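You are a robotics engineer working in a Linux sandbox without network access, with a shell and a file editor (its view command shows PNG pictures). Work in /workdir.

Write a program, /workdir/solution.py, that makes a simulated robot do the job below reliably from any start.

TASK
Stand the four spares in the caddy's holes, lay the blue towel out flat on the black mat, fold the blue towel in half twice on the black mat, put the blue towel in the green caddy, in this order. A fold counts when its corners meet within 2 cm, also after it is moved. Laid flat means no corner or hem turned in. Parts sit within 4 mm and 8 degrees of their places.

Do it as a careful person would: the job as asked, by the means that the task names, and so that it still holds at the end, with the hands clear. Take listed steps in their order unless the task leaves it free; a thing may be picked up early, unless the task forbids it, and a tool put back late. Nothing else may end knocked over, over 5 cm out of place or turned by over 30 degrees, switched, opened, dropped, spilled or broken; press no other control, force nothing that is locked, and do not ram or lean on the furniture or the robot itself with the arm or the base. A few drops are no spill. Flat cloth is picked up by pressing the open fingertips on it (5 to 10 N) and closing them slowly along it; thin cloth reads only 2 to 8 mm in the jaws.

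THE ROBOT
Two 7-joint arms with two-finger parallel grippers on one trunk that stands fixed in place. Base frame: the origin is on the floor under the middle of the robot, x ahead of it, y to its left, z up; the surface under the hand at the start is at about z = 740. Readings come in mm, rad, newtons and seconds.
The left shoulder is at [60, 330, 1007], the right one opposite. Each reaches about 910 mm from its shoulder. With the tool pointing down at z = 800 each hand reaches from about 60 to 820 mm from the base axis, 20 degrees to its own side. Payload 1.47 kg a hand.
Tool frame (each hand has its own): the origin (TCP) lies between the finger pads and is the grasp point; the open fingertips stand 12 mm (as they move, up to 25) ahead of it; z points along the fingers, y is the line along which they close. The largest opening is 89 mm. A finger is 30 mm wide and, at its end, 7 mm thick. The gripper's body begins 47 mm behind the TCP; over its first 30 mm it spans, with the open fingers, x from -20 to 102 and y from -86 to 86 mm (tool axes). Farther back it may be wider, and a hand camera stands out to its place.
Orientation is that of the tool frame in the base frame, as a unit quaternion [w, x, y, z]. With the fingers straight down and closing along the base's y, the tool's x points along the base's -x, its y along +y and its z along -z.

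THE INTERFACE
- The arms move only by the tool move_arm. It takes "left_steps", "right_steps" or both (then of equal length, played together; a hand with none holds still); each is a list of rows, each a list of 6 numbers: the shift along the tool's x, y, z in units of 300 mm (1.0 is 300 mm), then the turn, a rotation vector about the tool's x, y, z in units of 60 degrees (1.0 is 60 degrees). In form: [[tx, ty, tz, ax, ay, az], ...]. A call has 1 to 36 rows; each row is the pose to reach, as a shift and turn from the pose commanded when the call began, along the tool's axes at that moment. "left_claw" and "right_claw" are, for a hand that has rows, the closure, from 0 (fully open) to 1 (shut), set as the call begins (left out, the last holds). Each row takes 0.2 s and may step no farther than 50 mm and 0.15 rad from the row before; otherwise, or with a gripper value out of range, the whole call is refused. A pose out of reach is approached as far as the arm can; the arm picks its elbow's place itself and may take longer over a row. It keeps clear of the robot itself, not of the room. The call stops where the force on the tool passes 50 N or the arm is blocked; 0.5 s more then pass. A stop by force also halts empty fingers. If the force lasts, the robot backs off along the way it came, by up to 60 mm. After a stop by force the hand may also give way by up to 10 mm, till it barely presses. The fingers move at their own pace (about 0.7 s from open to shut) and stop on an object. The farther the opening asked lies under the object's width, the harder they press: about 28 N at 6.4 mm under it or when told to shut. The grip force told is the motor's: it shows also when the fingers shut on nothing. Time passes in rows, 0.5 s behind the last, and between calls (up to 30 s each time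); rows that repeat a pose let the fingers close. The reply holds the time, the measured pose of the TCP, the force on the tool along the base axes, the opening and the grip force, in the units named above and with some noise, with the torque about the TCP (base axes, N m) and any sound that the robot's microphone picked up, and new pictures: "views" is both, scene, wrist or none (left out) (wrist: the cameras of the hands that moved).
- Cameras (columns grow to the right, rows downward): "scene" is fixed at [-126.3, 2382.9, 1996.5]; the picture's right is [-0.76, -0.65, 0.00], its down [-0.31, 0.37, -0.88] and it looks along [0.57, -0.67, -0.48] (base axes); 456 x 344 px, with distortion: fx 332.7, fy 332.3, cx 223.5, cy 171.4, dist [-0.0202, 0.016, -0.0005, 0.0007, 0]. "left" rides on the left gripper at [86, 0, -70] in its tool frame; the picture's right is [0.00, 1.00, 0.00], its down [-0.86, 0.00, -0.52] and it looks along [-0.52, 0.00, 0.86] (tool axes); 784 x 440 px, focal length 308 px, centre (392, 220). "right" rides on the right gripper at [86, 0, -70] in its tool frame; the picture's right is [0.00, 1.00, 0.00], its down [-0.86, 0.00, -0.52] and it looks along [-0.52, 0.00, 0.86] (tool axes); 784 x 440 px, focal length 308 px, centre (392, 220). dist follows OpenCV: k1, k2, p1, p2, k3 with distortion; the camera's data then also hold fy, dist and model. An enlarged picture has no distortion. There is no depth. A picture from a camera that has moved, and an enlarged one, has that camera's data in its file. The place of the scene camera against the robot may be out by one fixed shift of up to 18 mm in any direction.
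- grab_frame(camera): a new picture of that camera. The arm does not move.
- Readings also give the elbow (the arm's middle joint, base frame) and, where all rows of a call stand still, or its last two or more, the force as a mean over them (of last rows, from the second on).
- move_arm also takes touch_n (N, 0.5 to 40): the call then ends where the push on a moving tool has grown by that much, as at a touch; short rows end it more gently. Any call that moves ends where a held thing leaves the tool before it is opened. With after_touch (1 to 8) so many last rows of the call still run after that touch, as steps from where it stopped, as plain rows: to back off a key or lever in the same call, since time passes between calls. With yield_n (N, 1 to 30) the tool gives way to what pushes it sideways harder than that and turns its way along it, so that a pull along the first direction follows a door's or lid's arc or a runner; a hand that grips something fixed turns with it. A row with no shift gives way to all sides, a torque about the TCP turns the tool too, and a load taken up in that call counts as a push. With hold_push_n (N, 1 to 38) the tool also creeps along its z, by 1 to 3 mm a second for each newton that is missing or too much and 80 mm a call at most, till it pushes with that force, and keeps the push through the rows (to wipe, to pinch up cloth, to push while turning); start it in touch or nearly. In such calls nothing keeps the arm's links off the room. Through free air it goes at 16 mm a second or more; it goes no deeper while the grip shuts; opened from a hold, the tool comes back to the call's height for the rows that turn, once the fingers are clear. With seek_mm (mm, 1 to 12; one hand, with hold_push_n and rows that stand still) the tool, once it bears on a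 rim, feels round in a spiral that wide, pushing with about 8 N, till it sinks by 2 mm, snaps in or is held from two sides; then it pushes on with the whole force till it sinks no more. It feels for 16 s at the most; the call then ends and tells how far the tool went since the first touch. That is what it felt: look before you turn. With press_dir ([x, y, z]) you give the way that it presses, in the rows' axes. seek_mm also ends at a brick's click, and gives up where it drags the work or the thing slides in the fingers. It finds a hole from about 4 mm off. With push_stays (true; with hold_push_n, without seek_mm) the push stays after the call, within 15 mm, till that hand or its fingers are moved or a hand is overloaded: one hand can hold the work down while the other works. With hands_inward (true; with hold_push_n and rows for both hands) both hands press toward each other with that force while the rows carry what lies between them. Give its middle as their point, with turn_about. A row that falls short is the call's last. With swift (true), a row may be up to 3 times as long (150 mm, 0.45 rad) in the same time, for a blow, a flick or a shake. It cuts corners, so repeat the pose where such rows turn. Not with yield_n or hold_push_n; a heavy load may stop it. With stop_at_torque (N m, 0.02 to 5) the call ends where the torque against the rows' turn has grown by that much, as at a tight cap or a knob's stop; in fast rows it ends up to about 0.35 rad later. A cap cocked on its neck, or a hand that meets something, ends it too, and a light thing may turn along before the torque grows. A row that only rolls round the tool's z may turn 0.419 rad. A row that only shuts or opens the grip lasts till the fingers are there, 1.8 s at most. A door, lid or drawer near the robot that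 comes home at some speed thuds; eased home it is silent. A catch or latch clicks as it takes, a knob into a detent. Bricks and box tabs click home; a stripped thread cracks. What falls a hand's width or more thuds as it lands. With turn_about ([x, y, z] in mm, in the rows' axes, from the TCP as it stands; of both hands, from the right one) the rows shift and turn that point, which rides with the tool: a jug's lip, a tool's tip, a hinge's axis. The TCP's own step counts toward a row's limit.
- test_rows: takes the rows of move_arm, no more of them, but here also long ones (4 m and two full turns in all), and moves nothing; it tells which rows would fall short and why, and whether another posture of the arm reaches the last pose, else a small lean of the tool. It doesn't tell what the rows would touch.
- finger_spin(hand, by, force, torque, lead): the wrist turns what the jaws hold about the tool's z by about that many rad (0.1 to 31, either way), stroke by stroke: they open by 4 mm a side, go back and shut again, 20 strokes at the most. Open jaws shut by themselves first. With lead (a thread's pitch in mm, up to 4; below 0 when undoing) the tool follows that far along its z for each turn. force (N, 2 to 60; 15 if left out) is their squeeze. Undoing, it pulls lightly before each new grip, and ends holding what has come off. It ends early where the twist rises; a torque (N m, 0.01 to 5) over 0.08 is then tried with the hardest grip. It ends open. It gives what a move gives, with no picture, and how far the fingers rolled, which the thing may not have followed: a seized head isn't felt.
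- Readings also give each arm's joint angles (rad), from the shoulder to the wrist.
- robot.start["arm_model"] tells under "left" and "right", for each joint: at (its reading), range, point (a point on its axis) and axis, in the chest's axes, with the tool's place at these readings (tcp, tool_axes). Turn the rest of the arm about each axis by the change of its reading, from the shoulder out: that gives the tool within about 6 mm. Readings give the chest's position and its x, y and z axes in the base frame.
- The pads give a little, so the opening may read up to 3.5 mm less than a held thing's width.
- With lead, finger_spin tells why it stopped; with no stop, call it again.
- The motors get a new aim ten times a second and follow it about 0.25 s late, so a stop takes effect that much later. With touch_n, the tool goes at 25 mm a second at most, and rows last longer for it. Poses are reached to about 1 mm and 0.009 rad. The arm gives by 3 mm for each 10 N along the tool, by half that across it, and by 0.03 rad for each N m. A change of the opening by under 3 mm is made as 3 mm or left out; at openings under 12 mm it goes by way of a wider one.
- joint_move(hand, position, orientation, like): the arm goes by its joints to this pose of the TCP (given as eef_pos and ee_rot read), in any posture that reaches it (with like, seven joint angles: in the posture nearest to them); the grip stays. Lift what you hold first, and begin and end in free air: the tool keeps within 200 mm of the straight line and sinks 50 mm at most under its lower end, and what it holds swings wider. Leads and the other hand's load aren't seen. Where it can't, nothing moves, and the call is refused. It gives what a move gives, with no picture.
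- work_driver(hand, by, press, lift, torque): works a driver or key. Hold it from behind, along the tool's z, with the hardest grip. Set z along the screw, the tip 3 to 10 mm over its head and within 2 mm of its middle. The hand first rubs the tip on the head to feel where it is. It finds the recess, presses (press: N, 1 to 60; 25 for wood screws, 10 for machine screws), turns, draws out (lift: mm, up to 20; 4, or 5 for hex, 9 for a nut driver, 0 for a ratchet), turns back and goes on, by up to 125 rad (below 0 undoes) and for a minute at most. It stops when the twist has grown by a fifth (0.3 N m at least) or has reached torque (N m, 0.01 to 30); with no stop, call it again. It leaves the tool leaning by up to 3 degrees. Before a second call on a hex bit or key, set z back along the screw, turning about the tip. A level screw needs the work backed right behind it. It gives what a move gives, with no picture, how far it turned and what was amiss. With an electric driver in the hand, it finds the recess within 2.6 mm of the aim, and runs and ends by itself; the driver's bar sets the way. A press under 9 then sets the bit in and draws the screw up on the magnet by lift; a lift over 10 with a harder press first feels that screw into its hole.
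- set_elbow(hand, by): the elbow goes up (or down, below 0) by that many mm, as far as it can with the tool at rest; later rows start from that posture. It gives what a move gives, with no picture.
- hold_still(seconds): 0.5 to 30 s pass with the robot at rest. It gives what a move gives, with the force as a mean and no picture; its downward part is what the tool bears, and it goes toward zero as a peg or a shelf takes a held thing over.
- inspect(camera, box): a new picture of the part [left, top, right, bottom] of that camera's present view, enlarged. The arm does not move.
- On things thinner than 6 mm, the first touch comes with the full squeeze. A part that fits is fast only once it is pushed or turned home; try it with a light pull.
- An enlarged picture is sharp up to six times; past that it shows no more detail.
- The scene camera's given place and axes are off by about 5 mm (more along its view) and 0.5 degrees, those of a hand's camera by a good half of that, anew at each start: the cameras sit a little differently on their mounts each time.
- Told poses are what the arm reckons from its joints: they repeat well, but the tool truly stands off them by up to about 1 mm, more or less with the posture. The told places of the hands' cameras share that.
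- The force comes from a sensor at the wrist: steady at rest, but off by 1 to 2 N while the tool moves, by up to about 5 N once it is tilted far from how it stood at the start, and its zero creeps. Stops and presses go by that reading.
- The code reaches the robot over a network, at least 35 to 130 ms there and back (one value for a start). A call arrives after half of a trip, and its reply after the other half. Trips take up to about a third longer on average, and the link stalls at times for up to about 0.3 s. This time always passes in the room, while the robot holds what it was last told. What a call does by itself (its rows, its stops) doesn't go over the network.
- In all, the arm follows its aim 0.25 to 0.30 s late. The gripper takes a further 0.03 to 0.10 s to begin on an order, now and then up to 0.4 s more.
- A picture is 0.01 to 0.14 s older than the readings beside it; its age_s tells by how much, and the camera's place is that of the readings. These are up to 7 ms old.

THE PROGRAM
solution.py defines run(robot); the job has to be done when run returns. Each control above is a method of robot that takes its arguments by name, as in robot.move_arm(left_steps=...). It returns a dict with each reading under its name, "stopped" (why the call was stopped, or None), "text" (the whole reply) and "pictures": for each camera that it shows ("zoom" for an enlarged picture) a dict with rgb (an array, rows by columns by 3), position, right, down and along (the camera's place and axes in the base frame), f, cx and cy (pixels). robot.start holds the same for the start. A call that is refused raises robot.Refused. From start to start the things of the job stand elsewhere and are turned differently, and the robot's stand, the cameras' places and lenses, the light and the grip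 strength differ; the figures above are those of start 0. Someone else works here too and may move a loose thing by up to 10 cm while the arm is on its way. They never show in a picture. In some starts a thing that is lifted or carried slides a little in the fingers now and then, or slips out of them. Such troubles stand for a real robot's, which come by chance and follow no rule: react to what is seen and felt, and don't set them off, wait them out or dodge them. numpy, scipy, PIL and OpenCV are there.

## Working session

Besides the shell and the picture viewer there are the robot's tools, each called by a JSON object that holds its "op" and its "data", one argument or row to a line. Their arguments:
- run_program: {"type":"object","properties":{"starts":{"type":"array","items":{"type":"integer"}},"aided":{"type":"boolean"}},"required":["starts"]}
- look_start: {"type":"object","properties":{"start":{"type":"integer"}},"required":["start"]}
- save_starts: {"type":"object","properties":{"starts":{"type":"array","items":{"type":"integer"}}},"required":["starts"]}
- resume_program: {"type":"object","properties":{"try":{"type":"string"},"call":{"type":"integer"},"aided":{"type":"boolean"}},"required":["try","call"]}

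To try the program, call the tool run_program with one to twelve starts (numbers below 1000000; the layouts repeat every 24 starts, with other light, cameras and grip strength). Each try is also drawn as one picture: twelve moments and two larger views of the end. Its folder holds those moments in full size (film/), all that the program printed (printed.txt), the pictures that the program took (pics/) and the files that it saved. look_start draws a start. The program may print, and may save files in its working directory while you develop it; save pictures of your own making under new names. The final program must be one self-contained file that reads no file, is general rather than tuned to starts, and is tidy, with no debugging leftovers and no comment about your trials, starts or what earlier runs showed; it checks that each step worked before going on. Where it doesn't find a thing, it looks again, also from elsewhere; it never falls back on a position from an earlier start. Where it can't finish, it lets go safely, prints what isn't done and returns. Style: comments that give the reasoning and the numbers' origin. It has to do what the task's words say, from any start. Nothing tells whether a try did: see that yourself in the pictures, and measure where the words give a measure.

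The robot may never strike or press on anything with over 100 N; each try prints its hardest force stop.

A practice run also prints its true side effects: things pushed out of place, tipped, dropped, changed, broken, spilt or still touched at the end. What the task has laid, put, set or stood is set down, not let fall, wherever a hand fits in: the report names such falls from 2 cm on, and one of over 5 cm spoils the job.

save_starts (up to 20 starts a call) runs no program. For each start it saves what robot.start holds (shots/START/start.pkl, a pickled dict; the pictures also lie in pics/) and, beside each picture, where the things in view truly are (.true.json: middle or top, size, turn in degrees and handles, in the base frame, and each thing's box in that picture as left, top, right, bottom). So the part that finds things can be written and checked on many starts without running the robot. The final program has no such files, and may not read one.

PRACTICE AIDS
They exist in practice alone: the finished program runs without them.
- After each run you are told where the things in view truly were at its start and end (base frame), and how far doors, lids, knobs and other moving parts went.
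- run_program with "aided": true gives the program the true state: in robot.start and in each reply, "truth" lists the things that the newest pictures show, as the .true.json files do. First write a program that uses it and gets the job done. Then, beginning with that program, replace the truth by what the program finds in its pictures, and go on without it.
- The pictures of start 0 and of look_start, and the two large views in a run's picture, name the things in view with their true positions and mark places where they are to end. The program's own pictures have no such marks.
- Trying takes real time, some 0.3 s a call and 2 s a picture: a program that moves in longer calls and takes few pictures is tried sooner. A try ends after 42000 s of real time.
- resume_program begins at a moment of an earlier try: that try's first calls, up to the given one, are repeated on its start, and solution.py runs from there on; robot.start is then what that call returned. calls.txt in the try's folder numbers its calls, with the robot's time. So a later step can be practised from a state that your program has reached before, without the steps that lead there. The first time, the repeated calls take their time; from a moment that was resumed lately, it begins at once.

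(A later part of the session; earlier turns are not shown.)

```bash
cd /workdir/dev; head -12 ../runs/141_start1012/printed.txt; cat un.py; timeout 100 python3 un.py 141 | cut -c1-200
```

```text
Trying again: a corner has turned under.
Trying again: the right hand has no cloth in it.
Trying again: the towel is not to be seen.
Trying again: the towel is not to be seen.
Trying again: the towel is not to be seen.
Trying again: the towel is not to be seen.
Trying again: the towel is not to be seen.
Trying again: the towel is not to be seen.
Trying again: the towel is not to be seen.
Trying again: the towel is not to be seen.
Trying again: the towel is not to be seen.
Trying again: the towel is not to be seen.
"""Segments unaided runs by their pictures."""
import glob,json,os,sys,numpy as np,cv2
def pics(d):
    T={int(l.split()[0]):float(l.split()[1]) for l in open(d+'/calls.txt') if l.split() and l.split()[0].isdigit()}
    out=[]
    for p in glob.glob(d+'/pics/*.png'):
        n,k=os.path.basename(p)[:-4].split('_',1); n=int(n)
        if n<1: continue
        c=json.load(open(p[:-4]+'.json')); e=np.array(c['position'])
        if 'zoom' in k: t='Z' if e[1]<-200 else ('h' if e[0]<600 else 'z')
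        elif abs(e[2]-1173)<3 and abs(e[1]+60)<5: t='T'
        elif abs(e[2]-1173)<3 and abs(e[1]+200)<5: t='S'
        elif abs(e[2]-1043)<3: t='I' if e[1]<-380 else 'C'
        else: t='.'
        out.append((n,t,T.get(n,0),p,c))
    out=sorted(out,key=lambda o:o[0]); C=[int(l.split()[0]) for l in open(d+'/calls.txt') if 'grab' in l or 'inspect' in l]
    assert len(C)==len(out),(len(C),len(out))
    return [(n,o[1],T[n],*o[3:]) for n,o in zip(C,out)]
def attempts(d):
    P=pics(d); A=[]; cur=[]
    P=P[[p[1] for p in P].index('T'):]
    for p in P:
        if p[1]=='T' and cur and cur[-1][1]!='T': A.append(cur); cur=[]
        cur.append(p)
    return A+[cur]
if __name__=='__main__':
    for d in sorted(glob.glob('../runs/%s*'%sys.argv[1])):
        print(d[-4:])
        for a in attempts(d):
            s=''.join(p[1] for p in a); nT=s.count('T')
            print('  #%4d t=%4d T*%-2d flat@%4d(%4d) %s  end t=%d'%(a[0][0],a[0][2],nT,a[nT-1][0],a[nT-1][2],s[nT:].replace('zz','z').replace('hh','h').replace('ZZ','Z'),a[-1][2]))
1012
  #  96 t= 129 T*13 flat@ 339( 622) Czz  end t=673
  # 379 t= 683 T*6  flat@ 492( 916) ....  end t=927
  # 508 t= 931 T*1  flat@ 508( 931) ....  end t=943
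  # 524 t= 948 T*1  flat@ 524( 948) ....  end t=957
  # 540 t= 959 T*1  flat@ 540( 959) ....  end t=970
  # 556 t= 974 T*1  flat@ 556( 974) ....  end t=983
  # 572 t= 986 T*1  flat@ 572( 986) ....  end t=995
  # 588 t= 998 T*1  flat@ 588( 998) ....  end t=1007
  # 604 t=1011 T*1  flat@ 604(1011) ....  end t=1021
  # 620 t=1024 T*1  flat@ 620(1024) ....  end t=1033
  # 636 t=1036 T*1  flat@ 636(1036) ....  end t=1046
  # 652 t=1049 T*1  flat@ 652(1049) ....  end t=1061
  # 668 t=1064 T*1  flat@ 668(1064) ....  end t=1075
  # 684 t=1080 T*1  flat@ 684(1080) ....  end t=1090
  # 700 t=1093 T*1  flat@ 700(1093) ....  end t=1102
  # 716 t=1105 T*1  flat@ 716(1105) ....  end t=1115
  # 732 t=1118 T*1  flat@ 732(1118) ....  end t=1129
  # 748 t=1133 T*1  flat@ 748(1133) ....  end t=1144
  # 764 t=1146 T*1  flat@ 764(1146) ....  end t=1158
  # 780 t=1161 T*1  flat@ 780(1161) ....  end t=1172
  # 796 t=1175 T*1  flat@ 796(1175) ....  end t=1188
  # 812 t=1191 T*1  flat@ 812(1191) ....  end t=1202
  # 828 t=1206 T*1  flat@ 828(1206) ....  end t=1217
  # 844 t=1219 T*1  flat@ 844(1219) ....  end t=1231
  # 860 t=1234 T*1  flat@ 860(1234) ....  end t=1245
  # 876 t=1248 T*1  flat@ 876(1248) ....  end t=1258
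  # 892 t=1262 T*1  flat@ 892(1262) ....  end t=1271
  # 908 t=1274 T*1  flat@ 908(1274) ....  end t=1283
  # 924 t=1286 T*1  flat@ 924(1286) ....  end t=1298
  # 940 t=1302 T*1  flat@ 940(1302) ....  end t=1313
  # 956 t=1316 T*1  flat@ 956(1316) ....  end t=1326
  # 972 t=1329 T*1  flat@ 972(1329) ....  end t=1340
  # 988 t=1342 T*1  flat@ 988(1342) ....  end t=1351
  #1004 t=1354 T*1  flat@1004(1354) ....  end t=1365
  #1020 t=1367 T*1  flat@1020(1367) ....  end t=1376
  #1036 t=1379 T*1  flat@1036(1379) ....  end t=1390
  #1052 t=1393 T*1  flat@1052(1393) ....  end t=1405
  #1068 t=1407 T*1  flat@1068(1407) ....  end t=1418
  #1084 t=1421 T*1  flat@1084(1421) ....  end t=1430
  #1100 t=1432 T*1  flat@1100(1432) ....  end t=1442
  #1116 t=1446 T*1  flat@1116(1446) ....  end t=1456
  #1132 t=1459 T*1  flat@1132(1459) ....  end t=1470
  #1148 t=1472 T*1  flat@1148(1472) ....  end t=1483
  #1164 t=1486 T*1  flat@1164(1486) ....  end t=1496
  #1180 t=1499 T*1  flat@1180(1499) ....  end t=1511
  #1196 t=1514 T*1  flat@1196(1514) ....  end t=1523
  #1212 t=1526 T*1  flat@1212(1526) ....  end t=1535
  #1228 t=1538 T*1  flat@1228(1538) ....  end t=1548
  #1244 t=1552 T*1  flat@1244(1552) ....  end t=1561
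  #1260 t=1564 T*1  flat@1260(1564) ....  end t=1576
  #1276 t=1581 T*1  flat@1276(1581) ....  end t=1591
  #1292 t=1594 T*1  flat@1292(1594) ....  end t=1603
  #1308 t=1607 T*1  flat@1308(1607) ....  end t=1616
  #1324 t=1619 T*1  flat@1324(1619) ....  end t=1633
  #1340 t=1636 T*1  flat@1340(1636) ....  end t=1644
  #1356 t=1647 T*1  flat@1356(1647) ....  end t=1656
  #1372 t=1659 T*1  flat@1372(1659) ....  end t=1670
  #1388 t=1673 T*1  flat@1388(1673) ....  end t=1682
  #1404 t=1685 T*1  flat@1404(1685) ....  end t=1694
  #1420 t=1698 T*1  flat@1420(1698) ....  end t=1709
  #1436 t=1712 T*1  flat@1436(1712) ....  end t=1720
  #1452 t=1725 T*1  flat@1452(1725) ....  end t=1735
  #1468 t=1738 T*1  flat@1468(1738) ....  end t=1747
  #1484 t=1752 T*1  flat@1484(1752) ....  end t=1762
  #1500 t=1765 T*1  flat@1500(1765) ....  end t=1774
  #1516 t=1778 T*1  flat@1516(1778) ....  end t=1787
  #1532 t=1792 T*1  flat@1532(1792) ....  end t=1803
  #1548 t=1808 T*1  flat@1548(1808) ....  end t=1820
  #1564 t=1823 T*1  flat@1564(1823) ....  end t=1831
  #1580 t=1834 T*1  flat@1580(1834) ....  end t=1843
  #1596 t=1846 T*1  flat@1596(1846) ....  end t=1856
  #1612 t=1859 T*1  flat@1612(1859) ....  end t=1870
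  #1628 t=1873 T*1  flat@1628(1873) ....  end t=1882
  #1644 t=1885 T*1  flat@1644(1885) ....  end t=1897
  #1660 t=1899 T*1  flat@1660(1899) ....  end t=1911
  #1676 t=1914 T*1  flat@1676(1914) ....  end t=1925
  #1692 t=1928 T*1  flat@1692(1928) ....  end t=1938
  #1708 t=1941 T*1  flat@1708(1941) ....  end t=1952
  #1724 t=1954 T*1  flat@1724(1954) ....  end t=1963
  #1740 t=1966 T*1  flat@1740(1966) ....  end t=1975
  #1756 t=1978 T*1  flat@1756(1978) ....  end t=1987
  #1772 t=1990 T*1  flat@1772(1990) ....  end t=1998
  #1788 t=2001 T*1  flat@1788(2001) ....  end t=2012
  #1804 t=2016 T*1  flat@1804(2016) ....  end t=2027
  #1820 t=2029 T*1  flat@1820(2029) ....  end t=2038
  #1836 t=2041 T*1  flat@1836(2041) ....  end t=2051
  #1852 t=2054 T*1  flat@1852(2054) ....  end t=2065
  #1868 t=2068 T*1  flat@1868(2068) ....  end t=2078
  #1884 t=2081 T*1  flat@1884(2081) ....  end t=2093
  #1900 t=2096 T*1  flat@1900(2096) ....  end t=2105
  #1916 t=2107 T*1  flat@1916(2107) ....  end t=2118
  #1932 t=2121 T*1  flat@1932(2121) ....  end t=2131
  #1948 t=2134 T*1  flat@1948(2134) ....  end t=2145
  #1964 t=2148 T*1  flat@1964(2148) ....  end t=2160
  #1980 t=2163 T*1  flat@1980(2163) ....  end t=2175
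  #1996 t=2178 T*1  flat@1996(2178) ....  end t=2187
  #2012 t=2189 T*1  flat@2012(2189) ....  end t=2203
  #2028 t=2206 T*1  flat@2028(2206) ....  end t=2216
  #2044 t=2219 T*1  flat@2044(2219) ....  end t=2231
  #2060 t=2236 T*1  flat@2060(2236) ....  end t=2244
  #2076 t=2247 T*1  flat@2076(2247) ....  end t=2258
  #2092 t=2261 T*1  flat@2092(2261) ....  end t=2270
  #2108 t=2273 T*1  flat@2108(2273) ....  end t=2281
  #2124 t=2284 T*1  flat@2124(2284) ....  end t=2293
  #2140 t=2296 T*1  flat@2140(2296) ....  end t=2307
  #2156 t=2309 T*1  flat@2156(2309) ....  end t=2320
  #2172 t=2323 T*1  flat@2172(2323) ....  end t=2333
  #2188 t=2336 T*1  flat@2188(2336) ....  end t=2347
  #2204 t=2350 T*1  flat@2204(2350) ....  end t=2360
  #2220 t=2363 T*1  flat@2220(2363) ....  end t=2374
  #2236 t=2376 T*1  flat@2236(2376) ....  end t=2388
  #2252 t=2393 T*1  flat@2252(2393) ....  end t=2402
  #2268 t=2406 T*1  flat@2268(2406) ....  end t=2418
  #2284 t=2421 T*1  flat@2284(2421) ....  end t=2431
  #2300 t=2436 T*1  flat@2300(2436) ....  end t=2446
  #2316 t=2449 T*1  flat@2316(2449) ....  end t=2460
  #2332 t=2463 T*1  flat@2332(2463) ....  end t=2474
  #2348 t=2478 T*1  flat@2348(2478) ....  end t=2489
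  #2364 t=2492 T*1  flat@2364(2492) ....  end t=2503
  #2380 t=2506 T*1  flat@2380(2506) ....  end t=2515
  #2396 t=2517 T*1  flat@2396(2517) ....  end t=2528
  #2412 t=2531 T*1  flat@2412(2531) ....  end t=2541
  #2428 t=2544 T*1  flat@2428(2544) ....  end t=2553
  #2444 t=2556 T*1  flat@2444(2556) ....  end t=2565
  #2460 t=2568 T*1  flat@2460(2568) ....  end t=2578
  #2476 t=2581 T*1  flat@2476(2581) ....  end t=2591
  #2492 t=2594 T*1  flat@2492(2594) ....  end t=2603
  #2508 t=2606 T*1  flat@2508(2606) ....  end t=2615
  #2524 t=2618 T*1  flat@2524(2618) ....  end t=2628
  #2540 t=2631 T*1  flat@2540(2631) ....  end t=2640
  #2556 t=2643 T*1  flat@2556(2643) ....  end t=2653
  #2572 t=2656 T*1  flat@2572(2656) ....  end t=2667
  #2588 t=2672 T*1  flat@2588(2672) ....  end t=2681
  #2604 t=2684 T*1  flat@2604(2684) ....  end t=2694
  #2620 t=2699 T*1  flat@2620(2699) ....  end t=2709
  #2636 t=2713 T*1  flat@2636(2713) ....  end t=2727
  #2652 t=2729 T*1  flat@2652(2729) ....  end t=2741
  #2668 t=2744 T*1  flat@2668(2744) ....  end t=2753
  #2684 t=2756 T*1  flat@2684(2756) ....  end t=2765
  #2700 t=2768 T*1  flat@2700(2768) ....  end t=2780
  #2716 t=2783 T*1  flat@2716(2783) ....  end t=2795
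  #2732 t=2797 T*1  flat@2732(2797) ....  end t=2806
  #2748 t=2809 T*1  flat@2748(2809) ....  end t=2818
  #2764 t=2821 T*1  flat@2764(2821) ....  end t=2832
  #2780 t=2836 T*1  flat@2780(2836) ....  end t=2845
  #2796 t=2848 T*1  flat@2796(2848) ....  end t=2857
  #2812 t=2860 T*1  flat@2812(2860) ....  end t=2869
  #2828 t=2871 T*1  flat@2828(2871) ....  end t=2880
  #2844 t=2883 T*1  flat@2844(2883) ....  end t=2894
  #2860 t=2896 T*1  flat@2860(2896) ....  end t=2908
  #2876 t=2913 T*1  flat@2876(2913) ....  end t=2923
  #2892 t=2926 T*1  flat@2892(2926) ....  end t=2937
  #2908 t=2939 T*1  flat@2908(2939) ....  end t=2951
  #2924 t=2954 T*1  flat@2924(2954) ....  end t=2965
  #2940 t=2968 T*1  flat@2940(2968) ....  end t=2980
  #2956 t=2982 T*1  flat@2956(2982) ....  end t=2993
  #2972 t=2997 T*1  flat@2972(2997) ....  end t=3006
  #2988 t=3009 T*1  flat@2988(3009) ....  end t=3018
  #3004 t=3022 T*1  flat@3004(3022) ....  end t=3033
  #3020 t=3036 T*1  flat@3020(3036) ....  end t=3046
  #3036 t=3050 T*1  flat@3036(3050) ....  end t=3061
  #3052 t=3064 T*1  flat@3052(3064) ....  end t=3074
  #3068 t=3079 T*1  flat@3068(3079) ....  end t=3091
  #3084 t=3095 T*1  flat@3084(3095) ....  end t=3105
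  #3100 t=3107 T*1  flat@3100(3107) ....  end t=3118
  #3116 t=3121 T*1  flat@3116(3121) ....  end t=3131
  #3132 t=3134 T*1  flat@3132(3134) ....  end t=3143
  #3148 t=3146 T*1  flat@3148(3146) ....  end t=3156
  #3164 t=3159 T*1  flat@3164(3159) ....  end t=3169
  #3180 t=3174 T*1  flat@3180(3174) ....  end t=3186
  #3196 t=3189 T*1  flat@3196(3189) ....  end t=3198
  #3212 t=3200 T*1  flat@3212(3200) ....  end t=3209
  #3228 t=3212 T*1  flat@3228(3212) ....  end t=3223
  #3244 t=3225 T*1  flat@3244(3225) ....  end t=3236
  #3260 t=3239 T*1  flat@3260(3239) ....  end t=3249
  #3276 t=3252 T*1  flat@3276(3252) ....  end t=3263
  #3292 t=3265 T*1  flat@3292(3265) ....  end t=3274
  #3308 t=3279 T*1  flat@3308(3279) ....  end t=3289
  #3324 t=3292 T*1  flat@3324(3292) ....  end t=3301
  #3340 t=3304 T*1  flat@3340(3304) ....  end t=3314
  #3356 t=3317 T*1  flat@3356(3317) ....  end t=3326
  #3372 t=3329 T*1  flat@3372(3329) ....  end t=3338
  #3388 t=3341 T*1  flat@3388(3341) ....  end t=3351
  #3404 t=3354 T*1  flat@3404(3354) ....  end t=3365
  #3420 t=3368 T*1  flat@3420(3368) ....  end t=3379
  #3436 t=3381 T*1  flat@3436(3381) ....  end t=3394
  #3452 t=3396 T*1  flat@3452(3396) ....  end t=3405
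  #3468 t=3408 T*1  flat@3468(3408) ....  end t=3419
  #3484 t=3421 T*1  flat@3484(3421) ....  end t=3432
  #3500 t=3435 T*1  flat@3500(3435) ....  end t=3447
  #3516 t=3451 T*1  flat@3516(3451) ....  end t=3461
  #3532 t=3464 T*1  flat@3532(3464) ....  end t=3474
  #3548 t=3477 T*1  flat@3548(3477) ....  end t=3486
  #3564 t=3489 T*1  flat@3564(3489) ....  end t=3498
  #3580 t=3501 T*1  flat@3580(3501) ....  end t=3511
  #3596 t=3514 T*1  flat@3596(3514) ....  end t=3523
  #3612 t=3525 T*1  flat@3612(3525) ....  end t=3537
  #3628 t=3540 T*1  flat@3628(3540) ....  end t=3551
  #3644 t=3555 T*1  flat@3644(3555) ....  end t=3566
  #3660 t=3568 T*1  flat@3660(3568) ....  end t=3578
  #3676 t=3580 T*1  flat@3676(3580) ....  end t=3590
  #3692 t=3593 T*1  flat@3692(3593) ....  end t=3604
  #3708 t=3607 T*1  flat@3708(3607) ....  end t=3618
  #3724 t=3620 T*1  flat@3724(3620) ....  end t=3629
  #3740 t=3632 T*1  flat@3740(3632) ....  end t=3644
  #3756 t=3647 T*1  flat@3756(3647) ....  end t=3656
  #3772 t=3660 T*1  flat@3772(3660) ....  end t=3671
  #3788 t=3674 T*1  flat@3788(3674) ....  end t=3686
  #3804 t=3689 T*1  flat@3804(3689) ....  end t=3699
  #3820 t=3702 T*1  flat@3820(3702) ....  end t=3713
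  #3836 t=3716 T*1  flat@3836(3716) ....  end t=3726
  #3852 t=3729 T*1  flat@3852(3729) ....  end t=3738
  #3868 t=3741 T*1  flat@3868(3741) ....  end t=3750
  #3884 t=3753 T*1  flat@3884(3753) ....  end t=3762
  #3900 t=3765 T*1  flat@3900(3765) ....  end t=3774
  #3916 t=3777 T*1  flat@3916(3777) ....  end t=3787
  #3932 t=3790 T*1  flat@3932(3790) ....  end t=3801
  #3948 t=3803 T*1  flat@3948(3803) ....  end t=3815
  #3964 t=3818 T*1  flat@3964(3818) ....  end t=3829
  #3980 t=3833 T*1  flat@3980(3833) ....  end t=3842
  #3996 t=3845 T*1  flat@3996(3845) ....  end t=3857
  #4012 t=3860 T*1  flat@4012(3860) ....  end t=3872
  #4028 t=3875 T*1  flat@4028(3875) ....  end t=3887
  #4044 t=3890 T*1  flat@4044(3890) ....  end t=3900
  #4060 t=3903 T*1  flat@4060(3903) ....  end t=3912
  #4076 t=3917 T*1  flat@4076(3917) ....  end t=3929
  #4092 t=3931 T*1  flat@4092(3931) ....  end t=3940
  #4108 t=3943 T*1  flat@4108(3943) ....  end t=3952
  #4124 t=3955 T*1  flat@4124(3955) ....  end t=3964
  #4140 t=3966 T*1  flat@4140(3966) ....  end t=3978
  #4156 t=3982 T*1  flat@4156(3982) ....  end t=3991
  #4172 t=3994 T*1  flat@4172(3994) ....  end t=4003
  #4188 t=4006 T*1  flat@4188(4006) ....  end t=4015
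  #4204 t=4020 T*1  flat@4204(4020) ....  end t=4030
  #4220 t=4033 T*1  flat@4220(4033) ....  end t=4043
  #4236 t=4046 T*1  flat@4236(4046) ....  end t=4055
  #4252 t=4058 T*1  flat@4252(4058) ....  end t=4070
  #4268 t=4074 T*1  flat@4268(4074) ....  end t=4087
  #4284 t=4089 T*1  flat@4284(4089) ....  end t=4098
  #4300 t=4101 T*1  flat@4300(4101) ....  end t=4110
  #4316 t=4113 T*1  flat@4316(4113) ....  end t=4122
  #4332 t=4125 T*1  flat@4332(4125) ....  end t=4135
  #4348 t=4138 T*1  flat@4348(4138) ....  end t=4150
  #4364 t=4155 T*1  flat@4364(4155) ....  end t=4165
  #4380 t=4168 T*1  flat@4380(4168) ....  end t=4178
  #4396 t=4181 T*1  flat@4396(4181) ....  end t=4192
  #4412 t=4194 T*1  flat@4412(4194) ....  end t=4205
  #4428 t=4208 T*1  flat@4428(4208) ....  end t=4220
  #4444 t=4223 T*1  flat@4444(4223) ....  end t=4233
  #4460 t=4236 T*1  flat@4460(4236) ....  end t=4247
  #4476 t=4250 T*1  flat@4476(4250) ....  end t=4259
  #4492 t=4261 T*1  flat@4492(4261) ....  end t=4270
  #4508 t=4275 T*1  flat@4508(4275) ....  end t=4287
  #4524 t=4290 T*1  flat@4524(4290) ....  end t=4299
  #4540 t=4302 T*1  flat@4540(4302) ....  end t=4311
  #4556 t=4315 T*1  flat@4556(4315) ....  end t=4327
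  #4572 t=4331 T*1  flat@4572(4331) ....  end t=4341
  #4588 t=4344 T*1  flat@4588(4344) ....  end t=4355
  #4604 t=4358 T*1  flat@4604(4358) ....  end t=4368
  #4620 t=4371 T*1  flat@4620(4371) ....  end t=4381
  #4636 t=4384 T*1  flat@4636(4384) ....  end t=4396
  #4652 t=4399 T*1  flat@4652(4399) ....  end t=4408
  #4668 t=4412 T*1  flat@4668(4412) ....  end t=4421
  #4684 t=4424 T*1  flat@4684(4424) ....  end t=4435
  #4700 t=4438 T*1  flat@4700(4438) ....  end t=4447
  #4716 t=4450 T*1  flat@4716(4450) ....  end t=4459
  #4732 t=4462 T*1  flat@4732(4462) ....  end t=4472
  #4748 t=4477 T*1  flat@4748(4477) ....  end t=4489
  #4764 t=4492 T*1  flat@4764(4492) ....  end t=4502
  #4780 t=4505 T*1  flat@4780(4505) ....  end t=4516
  #4796 t=4519 T*1  flat@4796(4519) ....  end t=4528
  #4812 t=4532 T*1  flat@4812(4532) ....  end t=4543
  #4828 t=4546 T*1  flat@4828(4546) ....  end t=4558
  #4844 t=4560 T*1  flat@4844(4560) ....  end t=4569
  #4860 t=4572 T*1  flat@4860(4572) ....  end t=4583
  #4876 t=4585 T*1  flat@4876(4585) ....  end t=4596
  #4892 t=4599 T*1  flat@4892(4599) ....  end t=4608
  #4908 t=4611 T*1  flat@4908(4611) ....  end t=4623
  #4924 t=4626 T*1  flat@4924(4626) ....  end t=4637
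  #4940 t=4640 T*1  flat@4940(4640) ....  end t=4650
  #4956 t=4653 T*1  flat@4956(4653) ....  end t=4662
  #4972 t=4665 T*1  flat@4972(4665) ....  end t=4674
  #4988 t=4677 T*1  flat@4988(4677) ....  end t=4687
  #5004 t=4690 T*1  flat@5004(4690) ....  end t=4699
  #5020 t=4702 T*1  flat@5020(4702) ....  end t=4712
  #5036 t=4717 T*1  flat@5036(4717) ....  end t=4729
  #5052 t=4732 T*1  flat@5052(4732) ....  end t=4741
  #5068 t=4745 T*1  flat@5068(4745) ....  end t=4756
  #5084 t=4758 T*1  flat@5084(4758) ....  end t=4769
  #5100 t=4773 T*1  flat@5100(4773) ....  end t=4785
  #5116 t=4790 T*1  flat@5116(4790) ....  end t=4802
  #5132 t=4805 T*1  flat@5132(4805) ....  end t=4815
  #5148 t=4818 T*1  flat@5148(4818) ....  end t=4829
  #5164 t=4832 T*1  flat@5164(4832) ....  end t=4841
  #5180 t=4844 T*1  flat@5180(4844) ....  end t=4854
  #5196 t=4857 T*1  flat@5196(4857) ....  end t=4866
  #5212 t=4869 T*1  flat@5212(4869) ....  end t=4881
  #5228 t=4884 T*1  flat@5228(4884) ....  end t=4894
  #5244 t=4899 T*1  flat@5244(4899) ....  end t=4908
  #5260 t=4911 T*1  flat@5260(4911) ....  end t=4921
  #5276 t=4926 T*1  flat@5276(4926) ....  end t=4936
  #5292 t=4939 T*1  flat@5292(4939) ....  end t=4948
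  #5308 t=4953 T*1  flat@5308(4953) ....  end t=4965
  #5324 t=4968 T*1  flat@5324(4968) ....  end t=4976
  #5340 t=4979 T*1  flat@5340(4979) ....  end t=4990
  #5356 t=4993 T*1  flat@5356(4993) ....  end t=5003
  #5372 t=5006 T*1  flat@5372(5006) ....  end t=5016
  #5388 t=5019 T*1  flat@5388(5019) ....  end t=5028
  #5404 t=5031 T*1  flat@5404(5031) ....  end t=5042
  #5420 t=5045 T*1  flat@5420(5045) ....  end t=5057
  #5436 t=5062 T*1  flat@5436(5062) ....  end t=5074
  #5452 t=5077 T*1  flat@5452(5077) ....  end t=5087
  #5468 t=5090 T*1  flat@5468(5090) ....  end t=5099
  #5484 t=5103 T*1  flat@5484(5103) ....  end t=5116
  #5500 t=5119 T*1  flat@5500(5119) ....  end t=5128
  #5516 t=5132 T*1  flat@5516(5132) ....  end t=5144
  #5532 t=5147 T*1  flat@5532(5147) ....  end t=5158
  #5548 t=5160 T*1  flat@5548(5160) ....  end t=5171
  #5564 t=5175 T*1  flat@5564(5175) ....  end t=5186
  #5580 t=5189 T*1  flat@5580(5189) ....  end t=5199
  #5596 t=5202 T*1  flat@5596(5202) ....  end t=5211
  #5612 t=5214 T*1  flat@5612(5214) ....  end t=5226
  #5628 t=5229 T*1  flat@5628(5229) ....  end t=5238
  #5644 t=5241 T*1  flat@5644(5241) ....  end t=5251
  #5660 t=5254 T*1  flat@5660(5254) ....  end t=5265
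  #5676 t=5268 T*1  flat@5676(5268) ....  end t=5276
  #5692 t=5279 T*1  flat@5692(5279) ....  end t=5290
  #5708 t=5293 T*1  flat@5708(5293) ....  end t=5304
  #5724 t=5306 T*1  flat@5724(5306) ....  end t=5315
  #5740 t=5320 T*1  flat@5740(5320) ....  end t=5330
  #5756 t=5335 T*1  flat@5756(5335) ....  end t=5344
  #5772 t=5346 T*1  flat@5772(5346) ....  end t=5358
  #5788 t=5360 T*1  flat@5788(5360) ....  end t=5369
  #5804 t=5372 T*1  flat@5804(5372) ....  end t=5384
  #5820 t=5388 T*1  flat@5820(5388) ....  end t=5397
  #5836 t=5400 T*1  flat@5836(5400) ....  end t=5411
  #5852 t=5415 T*1  flat@5852(5415) ....  end t=5426
  #5868 t=5429 T*1  flat@5868(5429) ....  end t=5439
  #5884 t=5442 T*1  flat@5884(5442) ....  end t=5453
  #5900 t=5457 T*1  flat@5900(5457) ....  end t=5471
  #5916 t=5474 T*1  flat@5916(5474) ....  end t=5483
  #5932 t=5486 T*1  flat@5932(5486) ....  end t=5496
  #5948 t=5499 T*1  flat@5948(5499) ....  end t=5508
  #5964 t=5511 T*1  flat@5964(5511) ....  end t=5520
  #5980 t=5523 T*1  flat@5980(5523) ....  end t=5533
  #5996 t=5536 T*1  flat@5996(5536) ....  end t=5545
  #6012 t=5548 T*1  flat@6012(5548) ....  end t=5558
  #6028 t=5561 T*1  flat@6028(5561) ....  end t=5570
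  #6044 t=5573 T*1  flat@6044(5573) ....  end t=5585
  #6060 t=5588 T*1  flat@6060(5588) ....  end t=5600
  #6076 t=5603 T*1  flat@6076(5603) ....  end t=5615
  #6092 t=5619 T*1  flat@6092(5619) ....  end t=5630
  #6108 t=5633 T*1  flat@6108(5633) ....  end t=5643
  #6124 t=5648 T*1  flat@6124(5648) ....  end t=5659
  #6140 t=5662 T*1  flat@6140(5662) ....  end t=5672
  #6156 t=5675 T*1  flat@6156(5675) ....  end t=5686
  #6172 t=5689 T*1  flat@6172(5689) ....  end t=5699
  #6188 t=5702 T*1  flat@6188(5702) ....  end t=5711
  #6204 t=5715 T*1  flat@6204(5715) ....  end t=5726
  #6220 t=5729 T*1  flat@6220(5729) ....  end t=5739
  #6236 t=5742 T*1  flat@6236(5742) ....  end t=5754
  #6252 t=5757 T*1  flat@6252(5757) ....  end t=5767
  #6268 t=5772 T*1  flat@6268(5772) ....  end t=5784
  #6284 t=5787 T*1  flat@6284(5787) ....  end t=5796
  #6300 t=5800 T*1  flat@6300(5800) ....  end t=5811
  #6316 t=5814 T*1  flat@6316(5814) ....  end t=5824
  #6332 t=5827 T*1  flat@6332(5827) ....  end t=5840
  #6348 t=5842 T*1  flat@6348(5842) ....  end t=5854
  #6364 t=5857 T*1  flat@6364(5857) ....  end t=5866
  #6380 t=5869 T*1  flat@6380(5869) ....  end t=5880
  #6396 t=5882 T*1  flat@6396(5882) ....  end t=5893
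  #6412 t=5896 T*1  flat@6412(5896) ....  end t=5905
  #6428 t=5908 T*1  flat@6428(5908) ....  end t=5917
  #6444 t=5920 T*1  flat@6444(5920) ....  end t=5929
  #6460 t=5931 T*1  flat@6460(5931) ....  end t=5942
  #6476 t=5945 T*1  flat@6476(5945) ....  end t=5954
  #6492 t=5956 T*1  flat@6492(5956) ....  end t=5967
  #6508 t=5970 T*1  flat@6508(5970) ....  end t=5980
  #6524 t=5984 T*1  flat@6524(5984) ....  end t=5996
  #6540 t=5999 T*1  flat@6540(5999) ....  end t=6008
  #6556 t=6011 T*1  flat@6556(6011) ....  end t=6021
  #6572 t=6026 T*1  flat@6572(6026) ....  end t=6035
  #6588 t=6037 T*1  flat@6588(6037) ....  end t=6048
  #6604 t=6051 T*1  flat@6604(6051) ....  end t=6061
  #6620 t=6064 T*1  flat@6620(6064) ....  end t=6076
  #6636 t=6079 T*1  flat@6636(6079) ....  end t=6088
  #6652 t=6091 T*1  flat@6652(6091) ....  end t=6100
  #6668 t=6103 T*1  flat@6668(6103) ....  end t=6112
  #6684 t=6116 T*1  flat@6684(6116) ....  end t=6125
  #6700 t=6128 T*1  flat@6700(6128) ....  end t=6140
  #6716 t=6143 T*1  flat@6716(6143) ....  end t=6155
  #6732 t=6158 T*1  flat@6732(6158) ....  end t=6169
  #6748 t=6172 T*1  flat@6748(6172) ....  end t=6182
  #6764 t=6185 T*1  flat@6764(6185) ....  end t=6194
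  #6780 t=6197 T*1  flat@6780(6197) ....  end t=6206
  #6796 t=6210 T*1  flat@6796(6210) ....  end t=6221
  #6812 t=6223 T*1  flat@6812(6223) ....  end t=6234
  #6828 t=6237 T*1  flat@6828(6237) ....  end t=6246
  #6844 t=6249 T*1  flat@6844(6249) ....  end t=6259
  #6860 t=6262 T*1  flat@6860(6262) ....  end t=6271
  #6876 t=6274 T*1  flat@6876(6274) ....  end t=6285
  #6892 t=6288 T*1  flat@6892(6288) ....  end t=6297
  #6908 t=6300 T*1  flat@6908(6300) ....  end t=6310
  #6924 t=6313 T*1  flat@6924(6313) ....  end t=6324
  #6940 t=6328 T*1  flat@6940(6328) ....  end t=6340
  #6956 t=6345 T*1  flat@6956(6345) ....  end t=6357
  #6972 t=6360 T*1  flat@6972(6360) ....  end t=6371
  #6988 t=6373 T*1  flat@6988(6373) ....  end t=6382
  #7004 t=6385 T*1  flat@7004(6385) ....  end t=6394
  #7020 t=6397 T*1  flat@7020(6397) ....  end t=6409
  #7036 t=6412 T*1  flat@7036(6412) ....  end t=6422
  #7052 t=6426 T*1  flat@7052(6426) ....  end t=6437
  #7068 t=6439 T*1  flat@7068(6439) ....  end t=6449
  #7084 t=6454 T*1  flat@7084(6454) ....  end t=6464
  #7100 t=6467 T*1  flat@7100(6467) ....  end t=6478
  #7116 t=6481 T*1  flat@7116(6481) ....  end t=6493
  #7132 t=6496 T*1  flat@7132(6496) ....  end t=6506
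  #7148 t=6509 T*1  flat@7148(6509) ....  end t=6518
  #7164 t=6521 T*1  flat@7164(6521) ....  end t=6533
  #7180 t=6536 T*1  flat@7180(6536) ....  end t=6545
  #7196 t=6549 T*1  flat@7196(6549) ....  end t=6558
  #7212 t=6561 T*1  flat@7212(6561) ....  end t=6570
  #7228 t=6573 T*1  flat@7228(6573) ....  end t=6584
  #7244 t=6586 T*1  flat@7244(6586) ....  end t=6595
  #7260 t=6598 T*1  flat@7260(6598) ....  end t=6607
  #7276 t=6610 T*1  flat@7276(6610) ....  end t=6620
  #7292 t=6625 T*1  flat@7292(6625) ....  end t=6636
  #7308 t=6638 T*1  flat@7308(6638) ....  end t=6649
  #7324 t=6652 T*1  flat@7324(6652) ....  end t=6663
  #7340 t=6666 T*1  flat@7340(6666) ....  end t=6677
  #7356 t=6680 T*1  flat@7356(6680) ....  end t=6689
  #7372 t=6692 T*1  flat@7372(6692) ....  end t=6700
  #7388 t=6703 T*1  flat@7388(6703) ....  end t=6714
  #7404 t=6717 T*1  flat@7404(6717) ....  end t=6725
  #7420 t=6728 T*1  flat@7420(6728) ....  end t=6740
  #7436 t=6742 T*1  flat@7436(6742) ....  end t=6754
  #7452 t=6758 T*1  flat@7452(6758) ....  end t=6767
  #7468 t=6770 T*1  flat@7468(6770) ....  end t=6780
  #7484 t=6785 T*1  flat@7484(6785) ....  end t=6795
  #7500 t=6798 T*1  flat@7500(6798) ....  end t=6809
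  #7516 t=6812 T*1  flat@7516(6812) ....  end t=6820
  #7532 t=6823 T*1  flat@7532(6823) ....  end t=6834
  #7548 t=6837 T*1  flat@7548(6837) ....  end t=6847
  #7564 t=6850 T*1  flat@7564(6850) ....  end t=6860
  #7580 t=6865 T*1  flat@7580(6865) ....  end t=6874
  #7596 t=6877 T*1  flat@7596(6877) ....  end t=6889
  #7612 t=6892 T*1  flat@7612(6892) ....  end t=6902
  #7628 t=6907 T*1  flat@7628(6907) ....  end t=6917
  #7644 t=6922 T*1  flat@7644(6922) ....  end t=6932
  #7660 t=6935 T*1  flat@7660(6935) ....  end t=6946
  #7676 t=6948 T*1  flat@7676(6948) ....  end t=6957
  #7692 t=6962 T*1  flat@7692(6962) ....  end t=6971
  #7708 t=6974 T*1  flat@7708(6974) ....  end t=6986
  #7724 t=6990 T*1  flat@7724(6990) ....  end t=7001
  #7740 t=7004 T*1  flat@7740(7004) ....  end t=7014
  #7756 t=7017 T*1  flat@7756(7017) ....  end t=7026
  #7772 t=7028 T*1  flat@7772(7028) ....  end t=7039
  #7788 t=7042 T*1  flat@7788(7042) ....  end t=7051
  #7804 t=7053 T*1  flat@7804(7053) ....  end t=7064
  #7820 t=7067 T*1  flat@7820(7067) ....  end t=7077
  #7836 t=7080 T*1  flat@7836(7080) ....  end t=7091
  #7852 t=7094 T*1  flat@7852(7094) ....  end t=7103
  #7868 t=7105 T*1  flat@7868(7105) ....  end t=7116
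  #7884 t=7120 T*1  flat@7884(7120) ....  end t=7133
  #7900 t=7136 T*1  flat@7900(7136) ....  end t=7145
  #7916 t=7149 T*1  flat@7916(7149) ....  end t=7158
  #7932 t=7163 T*1  flat@7932(7163) ....  end t=7172
  #7948 t=7176 T*1  flat@7948(7176) ....  end t=7189
  #7964 t=7192 T*1  flat@7964(7192) ....  end t=7204
1013
  #  94 t= 125 T*6  flat@ 190( 316) CzhzzhCCzSCCCI  end t=542
  # 346 t= 547 T*9  flat@ 513( 885) CzzhzzhCCzzz  end t=1056
  # 635 t=1082 T*11 flat@ 822(1453) CzzhzzhCCzzzSCCCI  end t=1723
  #1008 t=1729 T*5  flat@1088(1888) CzhzhCCzzzz  end t=2045
  #1194 t=2060 T*23 flat@1616(2892) CzhzzzhC  end t=2990
  #1713 t=3044 T*5  flat@1790(3200) Czhzzhzhzz  end t=3326
  #1884 t=3341 T*9  flat@2036(3633) CzhzzhCCzzzSCCCI  end t=3899
  #2210 t=3904 T*8  flat@2351(4190) CzzhzzhCC  end t=4322
  #2438 t=4325 T*35 flat@3065(5575) CzhzzhCCzzSCCCI  end t=5821
  #3231 t=5826 T*8  flat@3373(6122) CzhzzhC  end t=6212
  #3437 t=6215 T*7  flat@3542(6422) CzzhzzhzhCCzzSCCCI  end t=6695
  #3734 t=6700 T*13 flat@3969(7167)   end t=7167
1014
  #  96 t= 142 T*7  flat@ 205( 353) CzhzzhCCzzSCCCI  end t=590
  # 365 t= 594 T*13 flat@ 622(1112) CzhzzhCCzzSCIZZ  end t=1324
1015
  # 100 t= 138 T*8  flat@ 239( 424) CzhzhCCzSCCCI  end t=642
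  # 384 t= 648 T*89 flat@2047(3963) CzzhzzhCCzzzz  end t=4142
  #2171 t=4156 T*18 flat@2468(4743) CzzhzzzhCCzzSCIZ  end t=4960
1016
  # 153 t= 210 T*18 flat@ 509( 941) CzhzzhCCzzzz  end t=1111
  # 632 t=1143 T*8  flat@ 771(1441) CzzhzzhCCzSCCIZ  end t=1671
1017
  #  96 t= 130 T*13 flat@ 347( 624) CzhzzhCCzSCIZ  end t=797
1018
  # 100 t= 133 T*10 flat@ 285( 494) Czhz  end t=553
  # 330 t= 562 T*5  flat@ 404( 699) Czzhzzzh  end t=818
  # 488 t= 827 T*6  flat@ 579(1014) Czzhz  end t=1087
  # 634 t=1097 T*6  flat@ 732(1293) CzhzzhCCzzzSCCCIZZI  end t=1601
  # 943 t=1635 T*6  flat@1040(1828) CzhzzhzhC  end t=1931
  #1118 t=1934 T*10 flat@1292(2284) CzzhzzhCCzzSCIZZ  end t=2502
1019
  # 142 t= 187 T*8  flat@ 278( 449) CzhzzhCCzSCIZ  end t=623
1020
  # 172 t= 262 T*18 flat@ 515( 977) CzhzhCCzzzSCIZ  end t=1170
1021
  # 109 t= 146 T*6  flat@ 207( 336) CzhzzhCCzzzSCCCI  end t=603
  # 389 t= 608 T*11 flat@ 594(1022) CzzhzhzhCCzz  end t=1179
  # 705 t=1193 T*6  flat@ 801(1384) CzhzzhCC  end t=1505
  # 884 t=1526 T*18 flat@1244(2255) CzzhzzhCCzzSCCIZZI  end t=2535
  #1435 t=2568 T*8  flat@1578(2857) CzzhzzhCCzSCIZ  end t=3050
1022
  #  92 t= 128 T*13 flat@ 333( 615) CzhzhCCzzzSCCIZZI  end t=891
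  # 513 t= 923 T*12 flat@ 724(1360) CzzhzhCCzzSCIZ  end t=1567
1023
  #  96 t= 131 T*9  flat@ 247( 431) CzhzhCCzzzSCIZ  end t=623
```

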